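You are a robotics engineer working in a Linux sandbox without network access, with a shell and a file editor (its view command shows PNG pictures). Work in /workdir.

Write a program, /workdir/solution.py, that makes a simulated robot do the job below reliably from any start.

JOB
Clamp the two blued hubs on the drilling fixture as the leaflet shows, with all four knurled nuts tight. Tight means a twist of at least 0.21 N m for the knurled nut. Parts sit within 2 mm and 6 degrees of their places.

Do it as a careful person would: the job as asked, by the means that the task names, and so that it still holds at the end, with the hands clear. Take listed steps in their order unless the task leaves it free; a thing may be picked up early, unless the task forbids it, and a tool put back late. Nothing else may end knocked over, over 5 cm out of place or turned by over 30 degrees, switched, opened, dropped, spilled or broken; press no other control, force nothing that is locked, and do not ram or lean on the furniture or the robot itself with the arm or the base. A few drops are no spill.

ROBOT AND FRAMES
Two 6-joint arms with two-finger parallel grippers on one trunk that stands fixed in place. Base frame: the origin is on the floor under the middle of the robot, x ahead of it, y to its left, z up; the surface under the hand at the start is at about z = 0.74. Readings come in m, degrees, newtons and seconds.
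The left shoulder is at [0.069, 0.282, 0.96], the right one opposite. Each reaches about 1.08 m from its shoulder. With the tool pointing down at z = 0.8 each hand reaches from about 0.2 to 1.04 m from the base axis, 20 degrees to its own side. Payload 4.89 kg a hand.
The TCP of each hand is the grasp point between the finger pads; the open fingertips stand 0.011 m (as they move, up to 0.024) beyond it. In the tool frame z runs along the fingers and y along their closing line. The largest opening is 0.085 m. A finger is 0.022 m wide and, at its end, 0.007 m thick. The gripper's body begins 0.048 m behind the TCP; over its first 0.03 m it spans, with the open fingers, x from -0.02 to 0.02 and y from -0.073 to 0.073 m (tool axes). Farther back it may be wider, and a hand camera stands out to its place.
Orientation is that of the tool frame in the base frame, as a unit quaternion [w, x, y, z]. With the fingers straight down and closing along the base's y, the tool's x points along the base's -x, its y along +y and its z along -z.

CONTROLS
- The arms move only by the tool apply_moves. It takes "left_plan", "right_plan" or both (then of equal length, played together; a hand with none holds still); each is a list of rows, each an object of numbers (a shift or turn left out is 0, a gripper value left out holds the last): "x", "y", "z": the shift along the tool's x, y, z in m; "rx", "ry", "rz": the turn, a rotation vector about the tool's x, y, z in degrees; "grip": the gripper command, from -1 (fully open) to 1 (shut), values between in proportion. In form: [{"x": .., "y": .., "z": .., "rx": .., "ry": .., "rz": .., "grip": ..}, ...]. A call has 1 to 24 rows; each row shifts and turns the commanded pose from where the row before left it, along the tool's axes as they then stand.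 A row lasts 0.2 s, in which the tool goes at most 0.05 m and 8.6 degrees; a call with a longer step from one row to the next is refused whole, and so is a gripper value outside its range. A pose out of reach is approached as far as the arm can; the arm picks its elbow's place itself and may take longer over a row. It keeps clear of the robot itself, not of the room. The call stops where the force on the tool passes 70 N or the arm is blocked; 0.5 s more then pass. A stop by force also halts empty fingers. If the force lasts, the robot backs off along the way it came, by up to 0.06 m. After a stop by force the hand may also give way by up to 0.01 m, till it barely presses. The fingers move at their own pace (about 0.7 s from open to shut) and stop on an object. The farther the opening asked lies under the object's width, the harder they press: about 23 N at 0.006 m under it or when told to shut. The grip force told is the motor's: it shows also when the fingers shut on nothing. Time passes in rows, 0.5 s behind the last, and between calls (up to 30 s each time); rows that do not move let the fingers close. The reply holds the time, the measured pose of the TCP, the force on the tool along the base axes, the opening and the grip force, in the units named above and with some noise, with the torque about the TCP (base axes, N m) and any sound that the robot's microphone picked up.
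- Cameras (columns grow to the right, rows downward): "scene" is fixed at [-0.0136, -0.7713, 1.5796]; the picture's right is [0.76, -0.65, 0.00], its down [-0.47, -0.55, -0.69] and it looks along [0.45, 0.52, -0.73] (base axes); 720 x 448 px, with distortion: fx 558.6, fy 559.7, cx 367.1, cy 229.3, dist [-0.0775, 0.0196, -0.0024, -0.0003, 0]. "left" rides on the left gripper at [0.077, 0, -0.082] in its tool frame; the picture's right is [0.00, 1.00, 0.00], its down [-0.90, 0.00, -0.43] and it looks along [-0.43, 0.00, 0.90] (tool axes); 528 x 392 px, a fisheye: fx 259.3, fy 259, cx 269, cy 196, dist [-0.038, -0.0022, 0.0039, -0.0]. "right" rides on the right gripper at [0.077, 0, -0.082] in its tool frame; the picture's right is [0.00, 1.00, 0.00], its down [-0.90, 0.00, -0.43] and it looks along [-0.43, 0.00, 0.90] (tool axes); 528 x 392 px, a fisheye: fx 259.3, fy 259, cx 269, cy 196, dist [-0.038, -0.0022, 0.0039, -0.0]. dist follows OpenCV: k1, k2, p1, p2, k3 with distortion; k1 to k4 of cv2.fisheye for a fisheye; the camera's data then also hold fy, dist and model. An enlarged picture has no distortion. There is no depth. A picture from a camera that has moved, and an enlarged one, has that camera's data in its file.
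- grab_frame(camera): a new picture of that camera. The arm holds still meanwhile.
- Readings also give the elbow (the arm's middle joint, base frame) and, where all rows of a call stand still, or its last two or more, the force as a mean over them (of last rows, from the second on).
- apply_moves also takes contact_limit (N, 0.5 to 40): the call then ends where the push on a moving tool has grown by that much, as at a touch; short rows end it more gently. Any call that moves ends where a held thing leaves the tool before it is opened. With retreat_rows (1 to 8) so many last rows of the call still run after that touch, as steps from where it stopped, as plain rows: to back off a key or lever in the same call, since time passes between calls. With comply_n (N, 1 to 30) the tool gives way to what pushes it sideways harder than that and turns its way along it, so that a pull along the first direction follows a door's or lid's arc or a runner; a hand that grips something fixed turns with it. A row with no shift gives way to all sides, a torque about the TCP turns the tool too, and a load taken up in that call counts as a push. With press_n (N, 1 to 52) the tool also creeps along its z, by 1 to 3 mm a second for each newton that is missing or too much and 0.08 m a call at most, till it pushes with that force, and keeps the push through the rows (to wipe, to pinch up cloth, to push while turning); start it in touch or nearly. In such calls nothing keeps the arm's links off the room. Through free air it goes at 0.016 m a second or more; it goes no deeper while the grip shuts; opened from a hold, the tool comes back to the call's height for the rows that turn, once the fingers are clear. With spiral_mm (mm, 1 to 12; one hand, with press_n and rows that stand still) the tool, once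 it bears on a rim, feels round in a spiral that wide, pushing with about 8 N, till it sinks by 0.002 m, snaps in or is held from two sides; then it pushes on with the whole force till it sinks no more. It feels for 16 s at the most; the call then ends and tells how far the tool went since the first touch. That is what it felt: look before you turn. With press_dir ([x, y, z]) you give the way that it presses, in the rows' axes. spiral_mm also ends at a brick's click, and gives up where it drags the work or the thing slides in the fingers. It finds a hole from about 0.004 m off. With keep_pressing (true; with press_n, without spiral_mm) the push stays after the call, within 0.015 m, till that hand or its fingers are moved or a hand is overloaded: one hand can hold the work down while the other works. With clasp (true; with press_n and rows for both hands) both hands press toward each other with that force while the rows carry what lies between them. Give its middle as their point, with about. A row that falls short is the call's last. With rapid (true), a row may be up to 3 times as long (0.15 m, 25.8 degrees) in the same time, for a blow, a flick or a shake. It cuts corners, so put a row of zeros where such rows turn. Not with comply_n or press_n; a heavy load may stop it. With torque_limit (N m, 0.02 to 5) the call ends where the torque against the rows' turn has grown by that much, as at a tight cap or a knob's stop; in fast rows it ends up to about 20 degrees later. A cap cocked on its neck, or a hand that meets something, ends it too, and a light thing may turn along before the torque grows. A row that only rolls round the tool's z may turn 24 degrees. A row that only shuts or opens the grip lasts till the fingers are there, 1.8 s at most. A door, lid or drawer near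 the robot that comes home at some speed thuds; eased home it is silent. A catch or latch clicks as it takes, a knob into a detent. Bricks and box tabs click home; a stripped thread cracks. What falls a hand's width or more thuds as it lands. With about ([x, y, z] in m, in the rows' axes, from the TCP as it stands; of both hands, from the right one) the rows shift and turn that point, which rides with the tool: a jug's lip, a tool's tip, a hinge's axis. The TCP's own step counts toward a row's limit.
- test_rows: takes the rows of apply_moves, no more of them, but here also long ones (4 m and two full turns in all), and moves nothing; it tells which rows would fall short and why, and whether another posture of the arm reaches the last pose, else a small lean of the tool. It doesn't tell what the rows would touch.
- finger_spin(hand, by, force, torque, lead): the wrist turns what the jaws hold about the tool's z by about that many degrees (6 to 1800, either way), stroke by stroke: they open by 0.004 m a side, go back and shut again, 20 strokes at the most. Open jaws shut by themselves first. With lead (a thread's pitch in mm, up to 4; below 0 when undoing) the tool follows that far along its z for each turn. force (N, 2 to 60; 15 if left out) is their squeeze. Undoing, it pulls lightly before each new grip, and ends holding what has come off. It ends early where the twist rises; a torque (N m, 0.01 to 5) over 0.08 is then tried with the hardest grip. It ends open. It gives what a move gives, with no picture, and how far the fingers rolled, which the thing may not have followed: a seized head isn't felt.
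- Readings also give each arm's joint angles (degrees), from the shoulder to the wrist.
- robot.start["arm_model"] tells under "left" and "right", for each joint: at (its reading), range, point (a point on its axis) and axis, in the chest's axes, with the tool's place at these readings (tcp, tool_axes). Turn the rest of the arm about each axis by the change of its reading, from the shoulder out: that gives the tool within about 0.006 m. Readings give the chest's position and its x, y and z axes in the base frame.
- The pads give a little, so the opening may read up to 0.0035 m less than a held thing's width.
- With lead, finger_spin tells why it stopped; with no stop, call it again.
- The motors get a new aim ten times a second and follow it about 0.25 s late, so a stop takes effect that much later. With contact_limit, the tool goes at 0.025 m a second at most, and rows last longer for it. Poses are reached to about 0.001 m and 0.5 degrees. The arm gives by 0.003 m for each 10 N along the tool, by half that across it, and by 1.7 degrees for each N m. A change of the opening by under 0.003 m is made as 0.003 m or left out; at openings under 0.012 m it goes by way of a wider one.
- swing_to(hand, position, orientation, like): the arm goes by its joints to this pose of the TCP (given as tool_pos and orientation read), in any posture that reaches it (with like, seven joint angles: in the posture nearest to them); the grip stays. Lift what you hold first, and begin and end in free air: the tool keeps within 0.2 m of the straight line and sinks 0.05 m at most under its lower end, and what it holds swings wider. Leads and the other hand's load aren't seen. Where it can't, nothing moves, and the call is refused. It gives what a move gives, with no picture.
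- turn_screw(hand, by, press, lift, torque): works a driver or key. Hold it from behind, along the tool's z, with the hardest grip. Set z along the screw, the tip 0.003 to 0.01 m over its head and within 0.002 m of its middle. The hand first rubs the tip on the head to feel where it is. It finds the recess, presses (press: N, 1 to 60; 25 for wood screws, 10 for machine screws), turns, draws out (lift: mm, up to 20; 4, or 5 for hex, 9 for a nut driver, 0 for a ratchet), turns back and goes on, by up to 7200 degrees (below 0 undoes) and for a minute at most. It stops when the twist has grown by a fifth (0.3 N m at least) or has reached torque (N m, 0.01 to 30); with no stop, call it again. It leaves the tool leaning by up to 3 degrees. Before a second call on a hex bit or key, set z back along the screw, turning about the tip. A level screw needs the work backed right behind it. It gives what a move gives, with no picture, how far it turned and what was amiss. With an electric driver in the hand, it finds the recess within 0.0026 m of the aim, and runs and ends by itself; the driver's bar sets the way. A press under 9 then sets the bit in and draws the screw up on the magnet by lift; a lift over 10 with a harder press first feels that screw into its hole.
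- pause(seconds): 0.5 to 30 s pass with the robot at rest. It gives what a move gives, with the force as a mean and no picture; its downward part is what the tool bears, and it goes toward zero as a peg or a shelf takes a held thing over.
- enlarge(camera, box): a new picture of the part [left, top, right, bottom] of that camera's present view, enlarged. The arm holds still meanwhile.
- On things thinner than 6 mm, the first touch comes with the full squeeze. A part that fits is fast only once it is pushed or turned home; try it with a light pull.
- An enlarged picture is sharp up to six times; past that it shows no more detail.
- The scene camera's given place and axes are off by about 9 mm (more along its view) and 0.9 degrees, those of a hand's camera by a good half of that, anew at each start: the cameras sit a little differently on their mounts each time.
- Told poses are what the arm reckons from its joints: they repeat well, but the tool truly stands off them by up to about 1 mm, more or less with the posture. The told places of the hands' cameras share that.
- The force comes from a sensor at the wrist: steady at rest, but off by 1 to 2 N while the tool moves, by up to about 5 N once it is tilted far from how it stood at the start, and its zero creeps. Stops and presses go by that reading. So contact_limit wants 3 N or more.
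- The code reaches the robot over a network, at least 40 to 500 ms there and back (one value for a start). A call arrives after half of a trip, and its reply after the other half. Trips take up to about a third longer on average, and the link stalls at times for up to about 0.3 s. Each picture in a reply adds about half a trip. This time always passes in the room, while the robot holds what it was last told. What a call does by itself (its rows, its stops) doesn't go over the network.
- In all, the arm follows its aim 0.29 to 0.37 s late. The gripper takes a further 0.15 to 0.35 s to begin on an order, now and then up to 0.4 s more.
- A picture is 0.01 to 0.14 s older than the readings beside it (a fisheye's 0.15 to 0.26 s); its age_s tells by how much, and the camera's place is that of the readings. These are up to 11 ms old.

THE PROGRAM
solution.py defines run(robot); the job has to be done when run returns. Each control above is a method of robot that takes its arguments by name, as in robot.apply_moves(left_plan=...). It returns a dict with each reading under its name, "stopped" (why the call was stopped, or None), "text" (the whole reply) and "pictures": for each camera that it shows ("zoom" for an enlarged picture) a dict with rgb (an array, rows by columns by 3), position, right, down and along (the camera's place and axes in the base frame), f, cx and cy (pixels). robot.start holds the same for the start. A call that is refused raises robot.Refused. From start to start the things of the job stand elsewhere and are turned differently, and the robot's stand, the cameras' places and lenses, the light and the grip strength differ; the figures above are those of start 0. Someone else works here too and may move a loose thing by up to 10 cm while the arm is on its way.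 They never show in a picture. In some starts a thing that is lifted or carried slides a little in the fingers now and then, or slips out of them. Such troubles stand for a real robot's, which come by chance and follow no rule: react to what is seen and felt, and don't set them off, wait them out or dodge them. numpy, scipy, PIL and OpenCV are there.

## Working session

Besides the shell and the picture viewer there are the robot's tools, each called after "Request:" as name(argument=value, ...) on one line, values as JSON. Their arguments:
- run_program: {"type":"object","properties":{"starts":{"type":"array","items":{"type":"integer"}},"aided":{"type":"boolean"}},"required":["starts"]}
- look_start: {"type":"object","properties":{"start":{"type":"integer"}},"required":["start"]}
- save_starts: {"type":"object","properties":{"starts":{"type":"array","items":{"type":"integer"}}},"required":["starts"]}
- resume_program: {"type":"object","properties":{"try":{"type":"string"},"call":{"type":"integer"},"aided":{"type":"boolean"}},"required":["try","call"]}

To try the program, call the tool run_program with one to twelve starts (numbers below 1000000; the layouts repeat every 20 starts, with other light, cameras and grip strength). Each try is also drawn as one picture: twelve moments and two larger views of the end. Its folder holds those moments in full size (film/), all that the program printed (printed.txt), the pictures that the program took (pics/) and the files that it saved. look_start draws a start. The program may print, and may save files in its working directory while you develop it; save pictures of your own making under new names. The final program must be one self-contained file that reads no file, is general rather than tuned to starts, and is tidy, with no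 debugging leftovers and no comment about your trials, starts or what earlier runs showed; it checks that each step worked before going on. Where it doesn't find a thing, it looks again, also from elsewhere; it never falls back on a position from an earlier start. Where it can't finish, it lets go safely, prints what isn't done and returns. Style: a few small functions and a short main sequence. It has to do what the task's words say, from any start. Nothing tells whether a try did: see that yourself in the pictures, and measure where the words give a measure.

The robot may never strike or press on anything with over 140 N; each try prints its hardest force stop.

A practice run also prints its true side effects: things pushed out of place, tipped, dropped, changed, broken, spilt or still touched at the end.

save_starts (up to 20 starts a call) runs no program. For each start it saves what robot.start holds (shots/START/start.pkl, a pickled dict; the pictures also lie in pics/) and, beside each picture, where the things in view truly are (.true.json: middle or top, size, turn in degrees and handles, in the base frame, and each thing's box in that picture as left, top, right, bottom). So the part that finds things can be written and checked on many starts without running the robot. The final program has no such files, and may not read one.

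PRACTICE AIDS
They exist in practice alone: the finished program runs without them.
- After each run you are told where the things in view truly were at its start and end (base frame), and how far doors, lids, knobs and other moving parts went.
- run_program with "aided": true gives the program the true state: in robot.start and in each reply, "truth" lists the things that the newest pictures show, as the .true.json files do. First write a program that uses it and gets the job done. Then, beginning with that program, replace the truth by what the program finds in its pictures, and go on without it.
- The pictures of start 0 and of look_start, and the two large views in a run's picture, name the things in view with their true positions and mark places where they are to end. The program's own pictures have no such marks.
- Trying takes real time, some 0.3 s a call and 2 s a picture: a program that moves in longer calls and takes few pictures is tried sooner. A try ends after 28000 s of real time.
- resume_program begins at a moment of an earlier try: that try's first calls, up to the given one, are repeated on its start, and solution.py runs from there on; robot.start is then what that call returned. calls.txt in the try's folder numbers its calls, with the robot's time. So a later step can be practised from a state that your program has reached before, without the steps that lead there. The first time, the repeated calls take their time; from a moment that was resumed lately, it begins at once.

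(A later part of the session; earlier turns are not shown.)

```bash
cd /workdir; cat src/25_shapes.py src/30_view.py
```

```text
# ---------------------------------------------------------------- shapes (sizes in millimetres)

def circle(radius, height, x=0, y=0, count=24):
    angles = (np.arange(count) + 0.5) * 2 * np.pi / count
    return np.c_[x + radius * np.cos(angles), y + radius * np.sin(angles), np.full(count, height)] * MM


def grid(xs, ys, height):
    return np.array(list(product(xs, ys, [height]))) * MM


def rim(radius, height, out=0, x=0, y=0, count=24):
    """A round edge, as rows of point, direction and the side it is seen from (up, plus out times outward)."""
    radial = circle(1000, 0, count=count)
    return np.stack([circle(radius, height, x, y, count), np.cross([0, 0, 1], radial), out * radial + [0, 0, 1]], 1)


def line(start, end, facing=(0, 0, 1), count=12):
    start, end = np.array(start) * MM, np.array(end) * MM
    return np.array([[start + (end - start) * share, unit(end - start), facing]
                     for share in (np.arange(count) + 0.5) / count])


def rectangle(x, y, height, count):
    corners = [(x, y, height), (-x, y, height), (-x, -y, height), (x, -y, height)]
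    return np.vstack([line(a, b, count=count) for a, b in zip(corners, corners[1:] + corners[:1])])


def outline(x, y, height):
    return rectangle(x, y, height, 6)[:, 0]


def sheet(rises, ys):
    """Points on the sloping leaflet, counted from the middle of its lower edge."""
    return carry(frame(tilt=-60), grid(rises, ys, 0))


def disc(radius, height, x=0, y=0):
    """A solid column as middle, half sides, corner radius and height."""
    return np.array([x, y, 0, 0, radius, height]) * MM


def slab(half_x, half_y, height, x=0, y=0):
    return np.array([x, y, half_x, half_y, 0, height]) * MM


@dataclass(eq=False)
class Look:
    """How a thing appears in one resting pose."""
    rest: np.ndarray       # its pose on a level surface, before it is turned
    marks: list            # (colour, points, least share); the very first point is never green
    edges: list
    yaws: range = range(1)
    clarity: float = 1.0   # how plainly its edges show

    def __post_init__(self):
        self.edges = np.vstack(self.edges)


@dataclass(eq=False)
class Grip:
    """A way to hold a part: where the fingertips reach to, and how the tool stands."""
    width: float
    height: float
    lean: float = 0
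    along: float = 0
    spin: float = 0
    corner: float = 7      # a leaning pad meets the part this far from its middle
    cost: float = 0

    def __post_init__(self):
        self.width *= MM
        offset = frame(x=self.corner * MM * np.sign(self.lean), z=-fingertip(self.width))
        self.tool = frame(self.along * MM, 0, self.height * MM, self.spin, self.lean) @ FINGERS_DOWN @ offset
        self.cost += abs(self.lean) / 3


def leaning(width, height, leans=(0, 15, -15, 30, -30), **more):
    return [Grip(width, height + abs(lean) / 15, lean, **more) for lean in leans]


@dataclass(eq=False)
class Kind:
    name: str
    solids: list
    looks: list
    grips: list = ()
    entry: float = 0       # how far it goes down from first touch to its seat


UPRIGHT = np.eye(4)
POCKETS = (-65, 65)
PEGS = (-75, -25, 25, 75)

PLATE = Kind(
    "fixture",
    [slab(110, 135, 25)] + [disc(7, 33, x, y) for x, y in product((-98, 98), (-123, 123))]
    + [disc(4, 90, x, y) for x, y in product((-58, 58), POCKETS)],
    [Look(UPRIGHT,
          [("metal", grid((-30, 30), (0, -110, 110), 25), 0.5), ("metal", outline(100, 125, 25), 0.6),
           ("green", outline(130, 155, 25), 0.3), ("not green", outline(105, 130, 25), 0.6),
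           ("not metal", outline(116, 141, 25), 0.3)],
          [rectangle(109.9, 134.9, 25, 30)]
          + [rim(*edge, 0, y, 32) for edge in ((30.25, 25, 0), (29.25, 24, -1), (29.25, 13, -20)) for y in POCKETS]
          + [rim(*edge, x, y, 12) for edge in ((6.25, 25, 0), (5.25, 24, -1)) for x, y in product((-87, 87), POCKETS)],
          range(-30, 31, 3))])

BLOCK = Kind(
    "washer block", [slab(45, 100, 18)] + [disc(6, 26, -23, y) for y in PEGS],
    [Look(UPRIGHT,
          [("metal", grid((0,), (0, -90, 90, -50, 50), 18), 0.7), ("metal", outline(39, 94, 18), 0.7),
           ("green", outline(55, 110, 18), 0.4), ("not metal", grid((22.5,), PEGS, 18), 0.3)],
          [rectangle(45, 100, 18, 20)] + [rim(4.5, 18, 0, 22.5, y, 8) for y in PEGS], range(-90, 90, 3))])

LEAFLET = Kind(
    "leaflet", [slab(75 - x / 2, 212, 1.73 * x + 35, 75 + x / 2) for x in range(0, 150, 20)],
    [Look(UPRIGHT,
          [("metal", sheet((6,), (0, -100, 100, -200, 200)), 0.7), ("green", grid((-12,), range(-200, 201, 40), 0), 0.6),
           ("metal", sheet((20, 50, 80), (-204, 204)), 0.6), ("not metal", sheet((10, 25, 40), (-220, 220)), 0.6)],
          [line((0, -210, 0), (0, 210, 0), count=30)] + [line((0, y, 0), (50, y, 86.6)) for y in (-210, 210)],
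          range(-30, 31, 2))])

RING = Kind(
    "nest ring", [disc(29, 32)],
    [Look(UPRIGHT,
          [("brass", circle(26, 32), 0.45), ("not brass", circle(20, 32), 0.5), ("not brass", circle(32, 32), 0.5)],
          [rim(23.15, 30.75, -1), rim(24.4, 32), rim(27.75, 32), rim(28.95, 30.75, 1)])],
    leaning(58, 16), entry=12)

HUB = Kind(
    "hub", [disc(33, 37), disc(16, 72)],
    [Look(UPRIGHT,
          [("not green", circle(13, 72), 0.7), ("blue", circle(28, 37), 0.5), ("not blue", circle(13, 72), 0.5),
           ("not blue", circle(34, 37), 0.6)],
          [rim(9.95, 71, -1), rim(10.9, 72), rim(15, 72), rim(16, 71, 1), rim(18, 37.3, 20), rim(30.45, 37, 3, count=48)])],
    leaning(32, 44), entry=26)

POST = Kind(
    "heel post", [disc(9, 42), disc(3.5, 50)],
    [Look(UPRIGHT,
          [("not green", circle(6, 42, count=12), 0.8), ("not green", circle(1.5, 44, count=4), 0.6),
           ("metal", circle(6.5, 42, count=12), 0.4), ("not metal", circle(12, 42), 0.4), ("green", circle(17, 42), 0.3)],
          [rim(2.3, 50, count=12), rim(8.35, 42.1, 1), rim(8.9, 41.4), rim(9, 36, 20), rim(9, 30.5, 20)]),
     Look(frame(z=9 * MM, tilt=90),
          [("red", grid((-8,), (0, -4, 4), 33.3), 0.5), ("metal", grid((-8.5,), (-2, 2), 26), 0.3),
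           ("not green", np.array([[-9, 0, 14], [-9, 0, 20], [-9, 0, 40], [-5, 0, 3], [-5, 0, 8], [-3, 0, 47]]) * MM, 0.7),
           ("not metal", np.vstack([grid((0,), (-13, 13), z) for z in (5, 16, 26, 36, 46)]), 0.6),
           ("not red", np.array([[-9, 0, 24], [-9, 0, 41], [-3, 0, 48]]) * MM, 0.7),
           ("not metal", np.array([[-3, 0, -8], [-3, 0, -12], [-3, 0, 58]]) * MM, 0.6)],
          [rim(9, z, 20) for z in (11.3, 30.5, 36, 41.7)] + [rim(4.8, 0.3, 20, count=12)]
          + [line((0, y * r, low), (0, y * r, high), (-1, 0, 0), count)
             for y in (-1, 1) for r, low, high, count in ((5, 1, 9, 3), (9, 12, 41, 10), (3.5, 44, 49, 2))],
          range(0, 360, 6), clarity=0.45)],
    leaning(18, 21) + leaning(18, 29, cost=1) + leaning(18, 21, (-30, -45), corner=-3)
    + [Grip(18, 27, -90, along=6, corner=0)], entry=11)

STRAP = Kind(
    "strap", [slab(38, 12.5, 12, -1)],
    [Look(UPRIGHT,
          [("not green", grid((10, -34, 32), (0,), 9), 0.8), ("dark", outline(35, 10, 10) - [MM, 0, 0], 0.6),
           ("not dark", outline(43, 17, 7), 0.5)],
          [line((-38, y, 11.9), (17, y, 11.9)) for y in (-12.25, 12.25)]
          + [line((-38, y, 0), (36, y, 0), (0, y, -2)) for y in (-12.5, 12.5)]
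          + [line((x, -12, 0), (x, 12, 0), (x, 0, -6), 8) for x in (-39, 37)]
          + [line((x, -12, z), (x, 12, z), count=8) for x, z in ((-38.8, 11.9), (17.1, 12), (36.9, 4))]
          + [rim(*edge, count=16) for edge in ((5.35, 12), (4.4, 11, -1), (4.85, 12, 0, -29), (3.8, 11, -1, -29))],
          range(0, 360, 6))],
    [grip for along, spin in product((-4, 8, -16, -27), (0, 180))
     for grip in leaning(25, 2.5, along=along, spin=spin, cost=abs(along + 4) / 6)]
    + [grip for spin in (90, -90) for grip in leaning(76, 1.2, (0, 20, -20, 30, -30), along=-1, spin=spin, cost=8)],
    entry=34)

WASHER = Kind(
    "washer", [disc(11.5, 5)],
    [Look(UPRIGHT,
          [("not green", circle(8, 5, count=12), 0.8), ("metal", circle(8, 5), 0.5), ("green", circle(15, 3), 0.4),
           ("not metal", circle(1.5, 3, count=4), 0.5)],
          [rim(4.95, 5), rim(10.9, 5), rim(11.45, 4.4, 1)])],
    leaning(23, 0.9), entry=22)

NUT = Kind(
    "knurled nut", [disc(15, 17)],
    [Look(UPRIGHT,
          [("not green", circle(9, 17, count=12), 0.8), ("dark", circle(12.5, 17), 0.55), ("not dark", circle(20, 12), 0.6)],
          [rim(4.3, 16.1, -1, count=16), rim(5.15, 17, count=16), rim(13.85, 17), rim(14.9, 15.8), rim(14.9, 7.5, 20)])],
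    leaning(30, 5), entry=10)

LOOSE = (HUB, RING, STRAP, NUT, POST, WASHER)


@lru_cache
def hand_points(opening):
    """Points on the outside of the gripper and its camera, in the tool frame."""
    half, tip = opening / 2 / MM, fingertip(opening) / MM
    points = []
    for rise, thick in ((0, 7.5), (6, 14), (14, 14.5), (22, 15), (30, 20), (42, 31)):
        across = half + np.linspace(0, thick, 3)
        points.append(grid(np.linspace(-11, 11, 5), np.r_[across, -across], tip - rise))
    points += [grid((-20, -10, 0, 10, 20), np.linspace(-1, 1, 15) * (63 + half / 4), z) for z in (-46, -85)]
    points += [grid((-18, 0, 18), np.array([-60, -50, 50, 60]) * (1 + half / 200), -30)]
    points += [grid((-58, -45), (-20, 0, 20), z) for z in (-80, -118)]
    points += [grid((60, 80, 100), (-22, 0, 22), z) for z in (-76, -112)]
    points += [circle(radius, z, count=12) for radius, z in ((40, -100), (45, -150), (60, -190), (65, -245))]
    return np.vstack(points)
# ---------------------------------------------------------------- pictures

def camera_pose(picture):
    pose = frame(*picture["position"])
    axes = np.array([picture["right"], picture["down"], picture["along"]]).T
    pose[:3, :3] = Rotation.from_matrix(axes).as_matrix()
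    return pose


def ramp(values, zero, one):
    return np.clip((values - zero) / (one - zero), 0, 1)


def blur(image, sigma):
    return cv2.GaussianBlur(image, (0, 0), sigma)


class View:
    """An enlarged picture from a hand camera, with the camera's calibrated pose."""

    def __init__(self, picture, tool, opening, mount, bias):
        self.rgb = picture["rgb"].astype(np.float32)
        self.size = np.array(self.rgb.shape[1::-1])
        self.focal, self.centre = picture["f"], np.array([picture["cx"], picture["cy"]])
        self.tool, self.opening = tool, opening
        self.told = bias @ camera_pose(picture)
        self.pose = self.told @ mount

    def pixels(self, points):
        local = (points - self.pose[:3, 3]) @ self.pose[:3, :3]
        return self.focal * local[..., :2] / np.maximum(local[..., 2:], 1e-3) + self.centre

    def rays(self, pixels):
        flat = (pixels - self.centre) / self.focal
        return np.concatenate([flat, np.ones_like(flat[..., :1])], -1) @ self.pose[:3, :3].T

    def ground(self, pixels, height):
        """Where the rays through these pixels meet a level plane."""
        rays = self.rays(pixels)
        return self.pose[:3, 3] + rays * (height - self.pose[2, 3]) / np.minimum(rays[..., 2:], -0.05)

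    def shows(self, points):
        """Whether the points lie in the picture and not behind the gripper."""
        pixels = self.pixels(points)
        shown = ((pixels > 2) & (pixels < self.size - 3)).all(-1)
        eye = carry(inv(self.tool), self.pose[:3, 3])
        rays = carry(inv(self.tool), points) - eye
        for x in (12 * MM, 0.0, -12 * MM):
            share = (x - eye[0]) / np.minimum(rays[..., 0], -1e-6)
            y, z = eye[1] + share * rays[..., 1], eye[2] + share * rays[..., 2]
            finger = (abs(y) > self.opening / 2 - 1.5 * MM) & (z < fingertip(self.opening) + 2.5 * MM)
            shown &= ~((share < 1) & (finger | (z < -35 * MM)))
        return shown

    def steep(self, point):
        """Whether the camera looks down on the point steeply enough to trust what it misses."""
        return unit(self.pose[:3, 3] - point)[2] > 0.82

    def sample(self, image, points):
        column, row = np.moveaxis(np.clip(self.pixels(points) + 0.5, 0, self.size - 1).astype(int), -1, 0)
        return image[row, column]

    @cached_property
    def tones(self):
        """How much each pixel is of each colour, with the bench's green mat as the white balance."""
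        logs = np.log(blur(self.rgb, 1.0) + 3)
        mat = (logs[..., 1] > logs[..., 0] + 0.12) & (logs[..., 1] > logs[..., 2] + 0.09) & (logs[..., 1] > 4)
        reference = np.median(logs[mat], 0) if mat.mean() > 0.03 else np.log([84, 108, 84])
        red, light, blue = np.moveaxis(logs - reference - [0.26, 0, 0.26], -1, 0)
        warm, rosy = red - blue, red - light
        plain = ramp(abs(warm), 0.4, 0.25)
        green = ramp(light - (red + blue) / 2, 0.09, 0.18) * plain
        tones = {"green": green,
                 "metal": (1 - green) * plain * ramp(light, -0.45, -0.2),
                 "dark": (1 - green) * plain * ramp(light, 0.2, -0.05),
                 "brass": ramp(warm, 0.35, 0.6) * ramp(rosy, -0.05, 0.05) * ramp(light, -0.5, -0.25),
                 "blue": ramp(warm, -0.15, -0.35),
                 "red": ramp(rosy, 0.03, 0.3) * ramp(light - blue, 0.45, 0.25)}
        tones.update({f"not {name}": 1 - tone for name, tone in tones.items()})
        grid = np.dstack(np.meshgrid(*map(np.arange, self.size)))
        shown = self.shows(self.pose[:3, 3] + self.rays(grid))
        return {name: np.where(shown, tone, np.nan).astype(np.float32) for name, tone in tones.items()}

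    @cached_property
    def slopes(self):
        """The gradients of brightness, greenness and warmth, as complex numbers."""
        channels = self.rgb @ np.array([[1, 1, 1], [-1.2, 2.4, -1.2], [1, 0, -1]], np.float32).T
        rows, columns = np.gradient(blur(channels, max(0.9, self.focal / 900)), axis=(0, 1))
        return columns + 1j * rows

    @cached_property
    def grain(self):
        """Each pixel's edge direction with its angle doubled; near length one on a clear edge."""
        sigma = max(0.8, self.focal / 900)
        doubled = (self.slopes ** 2).sum(-1)
        energy = blur((abs(self.slopes) ** 2).sum(-1), sigma)
        return (blur(doubled.real, sigma) + 1j * blur(doubled.imag, sigma)) / (energy + 5 * np.median(energy))

    def project(self, edges, pose):
        """The edge points that can be seen with their shape at this pose: index, pixel and normal."""
        points, along, facing = carry(pose, edges[:, 0]), edges[:, 1] @ pose[:3, :3].T, edges[:, 2] @ pose[:3, :3].T
        seen = np.flatnonzero(self.shows(points) & (((self.pose[:3, 3] - points) * facing).sum(-1) > 0))
        pixels = self.pixels(points[seen])
        return seen, pixels, unit(self.pixels(points[seen] + along[seen] * MM) - pixels) @ [[0, 1], [-1, 0]]

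    def agreement(self, edges, pose, shifts=np.zeros(3)):
        """How well the picture's edges run along those of the shape: about 0 by chance, 1 at best."""
        seen, _, normals = self.project(edges, pose)
        grain = self.sample(self.grain, carry(pose, edges[seen, 0]) + shifts[..., None, :])
        return (grain * (normals @ [1, -1j]) ** 2).real.sum(-1) / max(len(seen), 0.3 * len(edges))

    def snap(self, pixels, normals, reach):
        """For each pixel, the clearest edge point within reach along its normal."""
        offsets = np.linspace(-reach, reach, int(4 * reach) + 3)
        columns, rows = np.moveaxis(pixels[:, None] + normals[:, None] * offsets[:, None], -1, 0)
        slopes = [map_coordinates(self.slopes[..., c], [rows, columns], order=1, mode="nearest") for c in range(3)]
        strength = norm((np.array(slopes) * (normals @ [1, -1j])[:, None]).real, axis=0)
        peaks = (strength[:, 1:-1] >= strength[:, :-2]) & (strength[:, 1:-1] >= strength[:, 2:])
        rated = peaks * strength[:, 1:-1] * np.exp(-(offsets[1:-1] / reach) ** 2)
        best = rated.argmax(1) + 1
        before, peak, after = (strength[np.arange(len(best)), best + k] for k in (-1, 0, 1))
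        fine = np.clip(0.5 * (after - before) / np.maximum(2 * peak - before - after, 1e-6), -1, 1)
        found = offsets[best] + fine * (offsets[1] - offsets[0])
        return pixels + normals * found[:, None], ramp(rated.max(1), 0, 3 * np.median(abs(self.slopes[::8, ::8])) + 1)


def fit(views, edges, where, slack, reaches):
    """Fit a shape's edges to the pictures.

    where(numbers, view) gives the shape's pose; the numbers start at zero and are expected to stay
    within slack. The search for edges narrows through reaches (millimetres). Returns the numbers.
    """
    numbers = np.zeros(len(slack))
    for reach in reaches:
        matches = []
        for view in views:
            pose = where(numbers * slack, view)
            seen, pixels, normals = view.project(edges, pose)
            span = max(1.5, reach * MM * view.focal / norm(pose[:3, 3] - view.pose[:3, 3]))
            found, weight = view.snap(pixels, normals, span)
            matches.append((view, edges[seen, 0], found, normals * weight[:, None] * 4 / span))

        def misses(guess):
            apart = [((view.pixels(carry(where(guess * slack, view), points)) - found) * normals).sum(-1)
                     for view, points, found, normals in matches]
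            return np.concatenate(apart + [guess])

        numbers = least_squares(misses, numbers, loss="soft_l1", max_nfev=15).x
    return numbers * slack


def tone_score(view, marks, spots, turned):
    """Rate places for a thing by its colours; returns the places that pass, and their scores."""
    scores = np.ones(len(spots))
    for tone, points, least in marks:
        values = view.sample(view.tones[tone], spots[:, None] + carry(turned, points))
        share = np.nansum(values, 1) / np.maximum(np.isfinite(values).sum(1), 0.75 * len(points))
        spots, scores = spots[share > least], (scores * share)[share > least]
    return spots, scores


def scan(view, look, level=BENCH, most=8):
    """The places where a thing's colours fit best, as (score, pose)."""
    step = 2 + len(look.yaws) // 20
    pixels = step * np.argwhere(view.tones["not green"][::step, ::step] > 0.5)[:, ::-1]
    rest = raised(look.rest, level)
    anchor = look.marks[0][1][0]
    seeds = view.ground(pixels, carry(rest, anchor)[2])
    table = []
    for yaw in look.yaws:
        turned = frame(yaw=yaw) @ rest
        spots, scores = tone_score(view, look.marks, seeds - carry(turned, anchor), turned)
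        table.append(np.c_[scores, spots[:, :2], np.full(len(spots), yaw)])
    table, found = np.vstack(table), []
    while len(table) and len(found) < most:
        score, x, y, yaw = table[table[:, 0].argmax()]
        found.append((score, frame(x, y, yaw=yaw) @ rest))
        table = table[norm(table[:, 1:3] - (x, y), axis=1) > 15 * MM]
    return found


def align(view, edges, pose, turns):
    """Of the poses within a few millimetres and these turns, the one that fits the picture's edges best."""
    shifts = grid(np.linspace(-6, 6, 21), np.linspace(-6, 6, 21), 0)
    ratings = np.array([view.agreement(edges, spun(pose, turn), shifts) for turn in turns])
    turn, shift = np.unravel_index(ratings.argmax(), ratings.shape)
    return frame(*shifts[shift]) @ spun(pose, turns[turn])


def refine(view, look, pose, edges, reaches):
    """Slide and turn a resting thing's pose onto its edges in the picture."""
    def where(numbers, _=None):
        return frame(*numbers[:2]) @ spun(pose, numbers[2])

    return where(fit([view], edges, where, [5 * MM, 5 * MM, 8 if len(look.yaws) > 1 else 1e-6], reaches))
```

```bash
cd /workdir; cat src/40_bench.py src/50_plan.py src/55_way.py
```

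```text
# ---------------------------------------------------------------- what is on the bench

@dataclass(eq=False)
class Part:
    kind: Kind
    pose: np.ndarray
    look: Look = None
    quality: float = 0.0
    failed: list = field(default_factory=list)    # the grips that were tried on it in vain

    def __post_init__(self):
        self.look = self.look or self.kind.looks[0]

    @property
    def middle(self):
        return carry(self.pose, [0, 0, max(solid[5] for solid in self.kind.solids) / 2])

    def distance(self, points):
        """How far each point is from the part; about zero or less inside it."""
        solids = np.array(self.kind.solids)
        local = carry(inv(self.pose), points)[..., None, :]
        beside = norm(np.maximum(abs(local[..., :2] - solids[:, :2]) - solids[:, 2:4], 0), axis=-1) - solids[:, 4]
        return np.maximum(beside, np.maximum(local[..., 2] - solids[:, 5], -local[..., 2])).min(-1)


def distance(parts, points):
    return np.min([part.distance(points) for part in parts] + [np.ones(points.shape[:-1])], 0)


def in_sight(view, points, parts):
    """Whether nothing of these parts stands between the points and the camera."""
    rays = unit(view.pose[:3, 3] - points)
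    along = np.array([2, 6, 10, 15, 20, 26, 33, 41, 50, 60, 72, 85, 100])[:, None, None] * MM
    return (distance(parts, points + along * rays) > 0.3 * MM).all(0)


def locate(view, kind, look, pose, others):
    """Fit a part near this pose; its quality tells how well the picture's edges bear it out."""
    found = []
    turns = np.arange(-9, 10, 1.5) if len(look.yaws) > 1 else [0]
    for start in (pose, spun(pose, 180)) if kind is STRAP else (pose,):
        edges = look.edges[in_sight(view, carry(start, look.edges[:, 0]), others)]
        if len(edges) < 0.4 * len(look.edges):
            return Part(kind, pose, look)
        fitted = refine(view, look, align(view, edges, start, turns), edges, (1.2, 0.8, 0.5))
        found.append(Part(kind, fitted, look, view.agreement(edges, fitted) / look.clarity))
    return max(found, key=lambda part: part.quality)


class Bench:
    """The parts as they were last seen."""

    def __init__(self):
        self.furniture, self.seated, self.loose = {}, [], []
        self.spots = grid(range(200, 1001, 20), range(-700, 701, 20), BENCH / MM)
        self.on_mat = np.zeros(len(self.spots), bool)

    def others(self, part=None):
        return [other for other in [*self.furniture.values(), *self.seated, *self.loose] if other is not part]

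    def placed(self, kind):
        return [part for part in self.seated if part.kind is kind]

    def lying(self, kind):
        return [part for part in self.loose if part.kind is kind]

    def at_hand(self, kind):
        return [part for part in self.lying(kind) if len(part.failed) < 5]

    def shows(self, view, part):
        """Whether the picture shows the part in this pose."""
        seen = locate(view, part.kind, part.look, part.pose, self.others(part))
        log("confirm", (seen.pose - part.pose)[:2, 3] / MM, seen.quality)
        return seen.quality > 0.4 and gap(seen.pose, part.pose) < 3 * MM

    def find_furniture(self, kind, views):
        """Note the best sighting of a fixed thing; returns whether it is known now."""
        for view in views:
            for _, pose in scan(view, kind.looks[0], most=2):
                edges = kind.looks[0].edges
                pose = refine(view, kind.looks[0], pose, edges, (12, 6, 3, 1.5))
                quality = view.agreement(edges, pose) * np.sqrt(len(view.project(edges, pose)[0]) / len(edges))
                known = self.furniture.get(kind)
                if quality > (min(known.quality, 0.8 if gap(pose, known.pose) > 5 * MM else 1) if known else 0.62):
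                    self.furniture[kind] = Part(kind, pose, quality=quality)
        return kind in self.furniture

    def candidates(self, view, kind, look):
        """Where a part of this kind may be in the picture, as (score, pose)."""
        pegs = PEGS if kind is WASHER and BLOCK in self.furniture else ()
        poses = [self.furniture[BLOCK].pose @ frame(-23 * MM, y * MM, 26 * MM) for y in pegs]
        return [(0.55, pose) for pose in poses if view.shows(carry(pose, circle(12, 5))).all()] + scan(view, look)

    def sightings(self, view):
        """The loose parts in a picture; larger ones go first and explain away what they cover."""
        fixed, found = [*self.furniture.values(), *self.seated], []
        for kind in LOOSE:
            for look in kind.looks:
                for score, pose in self.candidates(view, kind, look):
                    top = carry(pose, look.marks[0][1]).mean(0, keepdims=True)
                    foot = np.r_[top[0, :2], BENCH + 4 * MM]
                    if score > 0.4 and in_sight(view, top, fixed + found)[0] and distance(found, foot) > 4 * MM:
                        part = locate(view, kind, look, pose, fixed + found)
                        if part.quality > max(0.52, 1.25 - score):
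                            found.append(part)
        return found

    def update(self, view):
        """Take in a picture: note what it shows, and forget what it should have shown."""
        green = view.sample(view.tones["green"], self.spots[:, None] + circle(35, 0, count=12))
        self.on_mat |= view.shows(self.spots[:, None] + circle(35, 0, count=4)).all(1) & (green.mean(1) > 0.9)
        seen = self.sightings(view)
        for old in list(self.loose):
            same = [new for new in seen if new.kind is old.kind and norm(new.middle - old.middle) < 12 * MM]
            points = carry(old.pose, old.look.edges[:, 0])
            if same:
                old.pose, old.look, old.quality = same[0].pose, same[0].look, same[0].quality
                seen.remove(same[0])
            elif view.shows(points).mean() > 0.9 and in_sight(view, points, self.others(old) + seen).mean() > 0.6:
                again = locate(view, old.kind, old.look, old.pose, self.others(old))
                if again.quality > 0.45:
                    old.pose = again.pose
                elif view.steep(old.middle):
                    self.loose.remove(old)
        for new in seen:
            rivals = [old for old in self.loose if min(old.distance(new.middle), new.distance(old.middle)) < 3 * MM]
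            if all(new.quality > min(old.quality, 0.72) for old in rivals):
                self.loose = [old for old in self.loose if old not in rivals] + [new]

    def clearance(self, points, part=None):
        """The least distance of the points from everything but this part."""
        near = [other for other in self.others(part)
                if other.kind not in LOOSE or norm(other.middle - points[0]) < 0.3]
        return distance(near, points).min()

    def free_spots(self):
        """Empty places on the green mat, those near the fixture first."""
        spots = self.spots[self.on_mat & (distance(self.others(), self.spots + [0, 0, 2 * MM]) > 0.06)]
        return sorted(spots, key=lambda spot: norm(spot - self.furniture[PLATE].pose[:3, 3]))
# ---------------------------------------------------------------- choosing a grasp

PLAY = 10 * MM      # how much wider than a part the jaws stand round it


@dataclass(eq=False)
class Plan:
    """One arm takes one part in one grip and puts it down."""
    cost: float
    arm: Arm
    part: Part
    grip: Grip
    start: np.ndarray    # the part's pose where it lies, turned as the grip needs it
    goal: np.ndarray     # the same where it is put
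    place: Part          # what stands there afterwards


def stances(part):
    """The poses that look the same as the part's: an upright round part may be turned any way."""
    if len(part.look.yaws) > 1:
        return [part.pose]
    return [spun(part.pose, yaw) for yaw in range(0, 360, 15)]


def strain(arm, tool):
    """How awkward a tool pose is for the arm; infinite where it is out of reach."""
    stretch, roll = arm.posture(tool)
    lifted = arm.posture(raised(tool, max(0.0, arm.TRAVEL_HEIGHT - tool[2, 3])))[0]
    shoulder = norm(carry(tool, [0, 0, -0.242])[:2] - arm.other.base[:2])
    if max(stretch, lifted) > 0.805 or stretch < 0.16 or shoulder < 0.28 or abs(roll) > 170:
        return np.inf
    return 12 * (ramp(lifted, 0.76, 0.805) + ramp(stretch, 0.33, 0.16) + ramp(shoulder, 0.36, 0.28)) + (roll / 120) ** 2


def crowding(bench, part, grip, tool):
    """How tight the room round the hand is; infinite where it would touch something."""
    points = carry(tool, np.vstack([hand_points(grip.width), hand_points(min(grip.width + PLAY, 0.085))]))
    room = bench.clearance(points, part)
    return np.inf if room < 1.5 * MM or points[:, 2].min() < BENCH + 0.8 * MM else 10 * ramp(room, 9 * MM, 0) ** 2


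def holds(arms, bench, part, grip, margin=0.0):
    """For each arm that can hold the part so: the cost, and the part's stance."""
    best = {}
    for stance in stances(part):
        tool = stance @ grip.tool
        strains = {arm: strain(arm, tool) for arm in arms if tool[2, 2] < -0.45}
        hopeful = [arm for arm in strains if strains[arm] < best.get(arm, [np.inf])[0]]
        crowd = crowding(bench, part, grip, raised(tool, margin)) if hopeful else np.inf
        best.update({arm: (strains[arm] + crowd, stance) for arm in hopeful
                     if strains[arm] + crowd < best.get(arm, [np.inf])[0]})
    return best


def choose(arms, bench, parts, places):
    """The cheapest plan that takes one of the parts to one of the places, or None."""
    plans, tested = [], set()
    grips = sorted(parts[0].kind.grips, key=lambda grip: grip.cost)
    for grip, next_cost in zip(grips, [grip.cost for grip in grips[1:]] + [np.inf]):
        picks = [(part, arm, *hold) for part in parts for arm, hold in holds(arms, bench, part, grip).items()]
        for place in places if picks else ():
            goals = holds(arms, bench, place, grip, 2 * MM)
            for part, arm, cost, start in picks:
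                if arm in goals:
                    cost += grip.cost + goals[arm][0] + 3 * len(part.failed) + 5 * part.failed.count(grip) + 2 * gap(arm.aim, part.pose)
                    plans.append(Plan(cost + 5 * abs(part.pose[1, 3] - arm.base[1]), arm, part, grip, start,
                                      goals[arm][1], place))
        for plan in sorted(plans, key=lambda plan: plan.cost)[:20]:
            if plan.cost < next_cost + 3 and plan not in tested:
                tested.add(plan)
                if plan.arm.can_reach(plan.start @ plan.grip.tool, plan.goal @ plan.grip.tool):
                    return plan
    return None


def choose_detour(arms, bench, parts, places):
    """A plan that lays a part on a free spot from where it can be taken to one of the places, or None."""
    spots = []
    for spot in bench.free_spots():
        if len(spots) < 8 and all(norm(spot - other) > 0.09 for other in spots):
            spots.append(spot)
    kind = parts[0].kind
    for look, spot in product(kind.looks, spots):
        for yaw in look.yaws[::10]:
            stop = Part(kind, frame(*spot, yaw) @ look.rest, look)
            plan = choose(arms, bench, parts, [stop])
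            if plan and choose(arms, bench, [stop], places):
                return plan
    return None
# ---------------------------------------------------------------- choosing a way to carry a part

def bends(arm, poses):
    """The level path itself, and versions of it that swing out sideways where the arm may go."""
    shares = np.linspace(0, np.pi, len(poses))
    sideways = np.cross([0, 0, 1], poses[-1][:3, 3] - poses[0][:3, 3])
    yield poses
    for bow, wave in product((-0.3, -0.2, -0.1, 0.1, 0.2, 0.3), (-0.1, 0, 0.1)):
        shifts = bow * np.sin(shares) + wave * np.sin(2 * shares)
        bent = [frame(*sideways * shift) @ pose for shift, pose in zip(shifts, poses)]
        if max(map(arm.behind, bent)) <= max(map(arm.behind, poses)) and all(strain(arm, pose) < np.inf for pose in bent):
            yield bent


def exposure(bench, poses, held):
    """The length of a path, with stretches counting more where the part hangs over other things."""
    below = np.array([np.r_[(pose @ held)[:2, 3], BENCH + 2 * MM] for pose in poses])
    weights = 1 + 6 * ramp(distance(bench.others(), below), 0.06, 0.02)
    return norm(np.diff(below, axis=0), axis=1) @ weights[1:]


def skim(bench, poses, load):
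    """The level path, lowered until the load's points just pass over everything."""
    points = np.array([carry(pose, load) for pose in poses])
    lifts = BENCH + 32 * MM - points[..., 2].min(1)
    close = np.ones(len(poses), bool)
    while close.any():
        close[close] = distance(bench.others(), points[close] + lifts[close, None, None] * [0, 0, 1]).min(1) < 15 * MM
        lifts[close] += 5 * MM
    apart = abs(np.arange(len(poses)) - np.arange(len(poses))[:, None])
    return list(map(raised, poses, (lifts - 0.02 * np.maximum(apart - 1, 0)).max(1)))


def carrying_way(arm, bench, plan, held):
    """Poses that take a held part slowly to over its goal, low and over bare mat as far as may be."""
    start, end = (at_height(pose, arm.TRAVEL_HEIGHT) for pose in (arm.aim, plan.goal @ inv(held)))
    level = [start] + arm.route(start, end, step=0.02)
    shape = plan.part.kind.looks[0].edges[::3, 0]
    load = np.vstack([hand_points(plan.grip.width)[::2], carry(held, shape), carry(held, shape * [1, 1, 0])])
    low = skim(bench, min(bends(arm, level), key=lambda poses: exposure(bench, poses, held)), load)
    corners = low if arm.can_follow(low[::len(low) // 20 + 1]) else level
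    return [pose for a, b in zip([arm.aim] + corners, corners) for pose in arm.between(a, b, step=0.025, turn=8.3)]
```

```bash
cd /workdir; cat src/60_job.py
```

```text
# ---------------------------------------------------------------- the job

class Job:
    def __init__(self, robot):
        self.robot = robot
        self.arms = [Arm(robot, "right"), Arm(robot, "left")]
        self.arms[0].other, self.arms[1].other = self.arms[::-1]
        self.bench = Bench()
        self.tight = []

    @property
    def plate(self):
        return self.bench.furniture[PLATE].pose

    def use(self, arm):
        arm.other.park()
        return arm

    def view_from(self, arm, spot, height, yaw, lean, target, radius):
        self.use(arm).travel(arm.overhead(spot, height, yaw, lean))
        return arm.look(target, radius)

    # ------------------------------------------------------------ getting to know the bench

    def find_plate(self, arm):
        for x, y in ((0.52, -0.05), (0.7, -0.05), (0.55, -0.3), (0.55, 0.2), (0.4, 0)):
            view = self.view_from(arm, (x, y), 0.48, 0, 10, [x + 0.08, y, BENCH], 0.4)
            for score, pose in scan(view, PLATE.looks[0], most=1):
                if score > 0.4:
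                    self.bench.furniture[PLATE] = Part(PLATE, pose)
                    return
        raise Trouble("the fixture was not found")

    def calibrate(self, arm):
        """Find the hand camera's true mounting from views of the plate; returns the plate's pose."""
        look = PLATE.looks[0]
        middle = carry(self.plate, [0, 0, 25 * MM])
        ahead = np.degrees(np.arctan2(*(middle - arm.base)[1::-1]))

        def view_of(point, yaw, offset, height, radius):
            return self.view_from(arm, point + offset, height, ahead + yaw, 0, point, radius)

        def fit_to(views, start, reaches):
            def plate(numbers):
                return start @ frame(*numbers[:2], yaw=numbers[2])

            numbers = fit(views, look.edges, lambda n, view: view.pose @ inv(view.pose @ nudge(n[3:])) @ plate(n),
                          [0.02, 0.02, 5, 0.01, 0.01, 0.01, 0.02, 0.02, 0.02], reaches)
            arm.mount = arm.mount @ nudge(numbers[3:])
            for view in views:
                view.pose = view.told @ arm.mount
            return plate(numbers)

        far = [view_of(middle, yaw, shift * frame(yaw=ahead)[:3, 0], 0.33, 0.19)
               for yaw, shift in ((-100, 0.02), (0, -0.09), (100, 0.02))]
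        rough = [pose[:3, 3] for view in far for _, pose in scan(view, look, most=1) if gap(pose, self.plate) < 0.06]
        plate = fit_to(far, frame(*np.mean(rough or [self.plate[:3, 3]], 0), heading(self.plate)), (40, 30, 15, 8, 4, 2))
        rough_plate = plate
        near = [view_of(carry(plate, [x * MM, y * MM, 25 * MM]), yaw, -0.077 * frame(yaw=ahead + yaw)[:3, 0], 0.21, 0.1)
                for x, y, yaw in ((40, 65, 135), (-40, 65, 45), (-40, -65, -45), (40, -65, -135))]
        plate = fit_to(far + near, plate, (4, 2, 1, 0.5))
        log("calibrated", plate[:2, 3] / MM, heading(plate), heading(rough_plate), arm.mount[:3, 3] / MM, np.array([100 * view.agreement(look.edges, plate) for view in far + near]))
        if min(view.agreement(look.edges, plate) for view in far + near) < 0.45:
            raise Trouble(f"the {arm.name} camera could not be calibrated")
        return plate

    def find_leaflet(self, arm):
        target = carry(self.plate, [0.24, 0, 0])
        for x, y, lean in ((-0.05, 0, -10), (-0.1, -0.12, -15), (0.05, 0, 25), (0, 0.12, 0)):
            view = self.view_from(arm, carry(self.plate, [x, y, 0]), 0.46, 0, lean, target, 0.36)
            if self.bench.find_furniture(LEAFLET, [view]):
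                for each in self.arms:
                    each.fence = self.bench.furniture[LEAFLET].pose
                return
        log("no leaflet")

    def survey(self, arm, offsets, height=0.38):
        """Look down on these places, given from the plate's middle and for the arm's side."""
        spots = [carry(self.plate, [x, y * arm.side, 0]) for x, y in offsets]
        views = [self.view_from(arm, spot - (0.02, 0, 0), height, 0, 8, spot, 0.55 * height) for spot in spots]
        self.bench.find_furniture(BLOCK, views)
        for view in views:
            self.bench.update(view)

    def explore(self):
        first, second = self.arms
        offsets = ((-0.1, 0.18), (-0.1, 0.45), (0.16, 0.45), (0.16, 0.2))
        self.find_plate(first)
        self.find_leaflet(first)
        self.bench.furniture[PLATE].pose = self.calibrate(first)
        self.survey(first, offsets)
        second.bias = self.plate @ inv(self.calibrate(second))
        second.aim = second.pose
        self.survey(second, offsets)
        log("explored", *[sum(part.kind is kind for part in self.bench.loose) for kind in LOOSE])

    def lookout(self, point):
        """The arm that is best placed to look at a point, with its fingers out of the way."""
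        arm = min(self.arms, key=lambda arm: abs(point[1] - arm.base[1]) - 0.2 * (arm.aim[2, 3] < BENCH + 0.33))
        self.use(arm).set_opening(0.085)
        return arm

    def close_views(self, point):
        """Three looks at a point from different sides."""
        arm = self.lookout(point)
        ahead = np.degrees(np.arctan2(*(point - arm.base)[1::-1]))
        return [self.view_from(arm, point - 0.08 * frame(yaw=yaw)[:3, 0], 0.3, yaw, 0, point, 0.12)
                for yaw in (ahead - 110, ahead, ahead + 110)]

    def look_around(self, point):
        view = self.view_from(self.lookout(point), point - (0.02, 0, 0), 0.38, 0, 8, point, 0.19)
        self.bench.find_furniture(BLOCK, [view])
        self.bench.update(view)
        log("  around", *[(part.kind.name, (part.middle * 1000).round().tolist(), round(float(part.quality), 2)) for part in self.bench.loose if norm(part.middle - point) < 0.15])

    def search(self, kind):
        """Go over the whole bench, more closely than at first, until a part of this kind turns up."""
        for arm in self.arms:
            self.use(arm).set_opening(0.085)
            for offset in product((-0.16, 0.02, 0.2), (0.06, 0.28, 0.5)):
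                self.survey(arm, [offset], 0.38)
                if self.bench.at_hand(kind):
                    return
        raise Trouble(f"no {kind.name} was found")

    # ------------------------------------------------------------ moving one part

    def approach(self, plan):
        """Go down over the part in two steps, checking each time that it still lies there."""
        arm, part, grip = self.use(plan.arm), plan.part, plan.grip
        planned, top = part.pose, max(carry(part.pose, part.look.edges[:, 0])[:, 2])
        tip = carry(plan.start @ grip.tool, [0, 0, fingertip(grip.width)])[2]
        for height in (max(BENCH + 0.105, top + 0.03), top + 0.012):
            hover = raised(plan.start @ grip.tool, height - tip)
            if height > top + 0.02:
                arm.travel(hover)
                arm.set_opening(grip.width + PLAY)
                self.bench.update(arm.look(part.middle, 0.1))
            else:
                arm.move(hover, 0.02)
                seen = locate(arm.look(part.middle, 0.05), part.kind, part.look, part.pose, self.bench.others(part))
                log("look", (seen.pose - planned)[:2, 3] / MM, (seen.pose - part.pose)[:2, 3] / MM, wrap(heading(seen.pose) - heading(part.pose)), seen.quality)
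                if seen.quality > 0.4 and gap(seen.pose, part.pose) < 3 * MM:
                    part.pose = seen.pose
                elif len(part.failed) < 2:
                    raise Trouble(f"the {part.kind.name} is not where it was")
            if part not in self.bench.loose or gap(part.pose, planned) > 6 * MM:
                raise Trouble(f"the {part.kind.name} has moved")
            plan.start, planned = part.pose @ inv(planned) @ plan.start, part.pose
            if crowding(self.bench, part, grip, raised(plan.start @ grip.tool, 0.3 * MM)) == np.inf:
                raise Trouble(f"there is no room round the {part.kind.name}")

    def take(self, plan):
        """Close the jaws on the part; returns its pose in the tool frame."""
        arm, grip = plan.arm, plan.grip
        stopped = arm.move(plan.start @ grip.tool, 0.005, contact_limit=8)
        if stopped and arm.pose[2, 3] > (plan.start @ grip.tool)[2, 3] + 2.5 * MM:
            raise Trouble(f"the fingers met something at the {plan.part.kind.name}")
        arm.set_opening(grip.width - 9 * MM)
        log("take", stopped, (inv(plan.start @ grip.tool) @ arm.pose)[:3, 3] / MM, arm.opening / MM, arm.read("force"))
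        self.check_grip(arm, plan.part.kind, plan.grip)
        self.bench.loose.remove(plan.part)
        held = inv(arm.pose) @ plan.start
        held[1, 3] = 0
        return held

    def check_grip(self, arm, kind, grip):
        if not -4.5 * MM < arm.opening - grip.width < 3 * MM:
            raise Trouble(f"the {kind.name} is not in the fingers")

    def inspect(self, plan, held):
        """Measure where the part sits in the fingers now."""
        arm, edges = plan.arm, plan.part.kind.looks[0].edges
        self.check_grip(arm, plan.part.kind, plan.grip)
        pivot = frame(*carry(held, edges[:, 0].mean(0)))
        view = arm.look(carry(arm.pose, pivot[:3, 3]), 0.03 + plan.part.kind.solids[0][2:5].max() / 2)
        view.note = held

        def shifted(n):
            return pivot @ frame(n[0], n[1], n[2], n[4], n[3]) @ inv(pivot) @ held

        def attempt(slack, reaches):
            n = fit([view], edges, lambda n, _: arm.pose @ shifted(n), slack, reaches)
            log("  fit", n / [MM, MM, MM, 1, 1], view.agreement(edges, arm.pose @ shifted(n)))
            return view.agreement(edges, arm.pose @ shifted(n)), shifted(n)

        twist = 1 if plan.part.kind is STRAP else 1e-6
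        quality, pose = attempt([2 * MM, MM, 1e-7, 1e-6, twist], (2, 1, 0.5, 0.3))
        for reaches in ((2, 1, 0.5, 0.3), (8, 5, 3, 2, 1, 0.5, 0.3)):
            other = attempt([3 * MM, MM, 3 * MM, 5, twist], reaches)
            if other[0] > quality + 0.1:
                quality, pose = other
        return pose

    def lower(self, plan, held, entry):
        """Feel the part down into its place; returns whether it got there."""
        arm, goal = plan.arm, plan.goal @ inv(held)
        arm.move(raised(goal, entry + 4 * MM), 0.015)
        off = (arm.pose - goal)[:2, 3] / MM
        stopped = arm.move(raised(goal, -3 * MM), 2 * MM, contact_limit=8)
        log("lower", off, bool(stopped), (arm.pose - goal)[:3, 3] / MM, arm.read("force"))
        self.check_grip(arm, plan.part.kind, plan.grip)
        if entry and (arm.pose - goal)[2, 3] > 2 * MM:
            arm.follow([arm.aim] * 2, press_n=12, spiral_mm=4, press_dir=[float(c) for c in -arm.aim[2, :3]])
            log("spiral", {k: v for k, v in arm.reading.items() if not k.startswith(("left", "right", "chest", "text"))}, (arm.pose - goal)[:3, 3] / MM)
            self.check_grip(arm, plan.part.kind, plan.grip)
        return (arm.pose - goal)[2, 3] < 4 * MM or not entry

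    def seat(self, plan, held, entry):
        """Carry the held part to its goal and set it down there."""
        plan.arm.go_along(carrying_way(plan.arm, self.bench, plan, held))
        above = plan.arm.aim
        for _ in range(3):
            held = self.inspect(plan, held)
            if self.lower(plan, held, entry):
                return
            plan.arm.move(above, 0.015)
        raise Trouble(f"the {plan.part.kind.name} would not go into its place")

    def transfer(self, plan, entry):
        """Move a part from where it lies to its goal; one that cannot be seated there is put back."""
        arm = plan.arm
        self.approach(plan)
        held = self.take(plan)
        try:
            self.seat(plan, held, entry)
        except Trouble as trouble:
            arm.note(self.robot.pause(seconds=1.5))
            log("  at", arm.pose[:3, 3] / MM, arm.opening / MM, arm.read("grip_force"), "from", plan.start[:3, 3] / MM, trouble)
            if arm.is_holding:
                self.seat(replace(plan, goal=plan.start), held, 0.0)
                self.bench.loose.append(plan.part)
            raise
        arm.set_opening(plan.grip.width + PLAY)
        arm.rise()
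        if not self.bench.shows(arm.look(plan.place.middle, 0.055), plan.place):
            raise Trouble(f"the {plan.part.kind.name} does not sit in its place")

    def recover(self, plan, known):
        """After a mishap, back off and look where the part has got to; returns whether that is its place."""
        arm, kind = plan.arm, plan.part.kind
        plan.part.failed.append(plan.grip)
        arm.let_go(plan.grip.width + PLAY)
        arm.rise()
        point = np.r_[arm.pose[:2, 3], BENCH]
        self.look_around(point)
        if len(self.bench.lying(kind)) >= known:
            return False
        views = self.close_views(point)
        if sum(self.bench.shows(view, plan.place) for view in views) > 1:
            return True
        return False

    # ------------------------------------------------------------ the nuts

    def straddle(self, nut):
        """Put the open jaws of the handier arm round a nut, with the wrist wound back."""
        tool = nut.pose @ NUT.grips[0].tool
        arm = self.use(min(self.arms, key=lambda arm: arm.posture(tool)[0] - 0.15 * (gap(arm.aim, tool) < 0.2)))
        tool = tool @ frame(yaw=WOUND_BACK - arm.posture(tool)[1])
        arm.travel(at_height(tool, arm.TRAVEL_HEIGHT))
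        arm.act([NUT_FREE], arm.aim)
        if arm.move(tool, 0.015):
            raise Trouble("the fingers met something at a nut")
        return arm

    def run_down(self, nut):
        """Spin a nut down its stud by long strokes of the wrist, until it bites."""
        arm = self.straddle(nut)
        for stroke in range(9):
            bites = arm.roll(-2 * WOUND_BACK, [NUT_SHUT, {"z": 1.5 * MM}], torque_limit=0.2)
            last = arm.posture(arm.aim)[1]
            self.check_grip(arm, NUT, NUT.grips[0])
            arm.roll(0 if bites else 2 * WOUND_BACK, [NUT_FREE, {"z": -1.5 * MM}])
            if bites:
                break
        log("rundown", stroke, last, bites and bites[:90], (arm.pose - nut.pose @ NUT.grips[0].tool)[:3, 3] / MM)
        arm.rise()

    def pull_tight(self, nut):
        """Turn a nut in small steps; returns whether the wrist, at rest, came to feel the full twist."""
        arm = self.straddle(nut)
        arm.act([{}, {}])
        zero, twists = arm.read("moment")[2], [0]
        arm.act([NUT_SHUT])
        while twists[-1] < TIGHT and len(twists) < 30:
            arm.act([{"rz": 2}, {}, {}])
            twists.append(arm.read("moment")[2] - zero)
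        log("pull", np.array(twists[1:]) * 100, arm.read("grip_force"))
        arm.act([NUT_FREE])
        arm.rise()
        return twists[-1] >= TIGHT and self.bench.shows(arm.look(nut.middle, 0.055), nut)

    def tighten(self, nut):
        for _ in range(3):
            if self.pull_tight(nut):
                self.tight.append(nut)
                return
            self.run_down(nut)

    # ------------------------------------------------------------ one step of the leaflet

    def next_plan(self, kind, places):
        if not self.bench.at_hand(kind):
            self.search(kind)
        parts = self.bench.at_hand(kind)
        plan = choose(self.arms, self.bench, parts, places) or choose_detour(self.arms, self.bench, parts, places)
        if not plan:
            raise Trouble(f"there is no way to take a {kind.name}")
        return plan

    def install(self, kind, places):
        for _ in range(len(places) + 14):
            plan = self.next_plan(kind, places)
            known = len(self.bench.lying(kind))
            final = plan.place in places
            log("plan", kind.name, plan.arm.name, plan.part.pose[:2, 3], plan.cost, plan.grip.lean, plan.grip.along, plan.goal[:2, 3], final)
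            try:
                self.transfer(plan, kind.entry * MM * final)
            except Trouble as trouble:
                log("TROUBLE", trouble)
                if not self.recover(plan, known):
                    continue
            (self.bench.seated if final else self.bench.loose).append(plan.place)
            if final:
                places.remove(plan.place)
                if kind is NUT:
                    plan.place.pose = raised(plan.place.pose, -THREAD)
                    self.run_down(plan.place)
            if not places:
                return
        raise Trouble(f"{len(places)} of the {kind.name}s could not be put in place")

    def places(self, kind, x, height):
        """A step's places on the plate: this far to either side of each pocket, and facing it."""
        return [Part(kind, self.plate @ frame(along * MM, y * MM, height * MM, 180 * (along > 0)))
                for y in POCKETS for along in sorted({-x, x})]

    def undone(self):
        """What is still to do, in words."""
        counts = {f"{kind.name}(s) to put in place": (4 if x else 2) - len(self.bench.placed(kind)) for kind, x, _ in STEPS}
        counts["nut(s) to tighten"] = 4 - len(self.tight)
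        return ", ".join(f"{count} {words}" for words, count in counts.items() if count)

    def withdraw(self):
        for arm in self.arms:
            with suppress(Trouble, self.robot.Refused):
                arm.let_go(max(arm.opening, min(arm.opening + PLAY * arm.is_holding, 0.085)))
                arm.park()


THREAD = 7.3 * MM     # how far a nut goes down from resting on its stud to biting
TIGHT = 0.27          # N m; the 0.21 asked for, with a margin for the wrist sensor
WOUND_BACK = -160     # the wrist's roll at the beginning of a stroke
NUT_SHUT, NUT_FREE = jaws(21 * MM), jaws(30 * MM + PLAY)
STEPS = ((RING, 0, 13), (HUB, 0, 19), (POST, 87, 14), (STRAP, 58, 56), (WASHER, 58, 68), (NUT, 58, 80.5))


def run(robot):
    job = Job(robot)
    try:
        job.explore()
        for kind, x, height in STEPS:
            job.install(kind, job.places(kind, x, height))
        for nut in job.bench.placed(NUT):
            job.tighten(nut)
    except (Trouble, robot.Refused) as trouble:
        print(f"Stopped: {trouble}.")
    job.withdraw()
    print(f"Not done: {job.undone()}." if job.undone() else "Both hubs are clamped and all four nuts are tight.")
```

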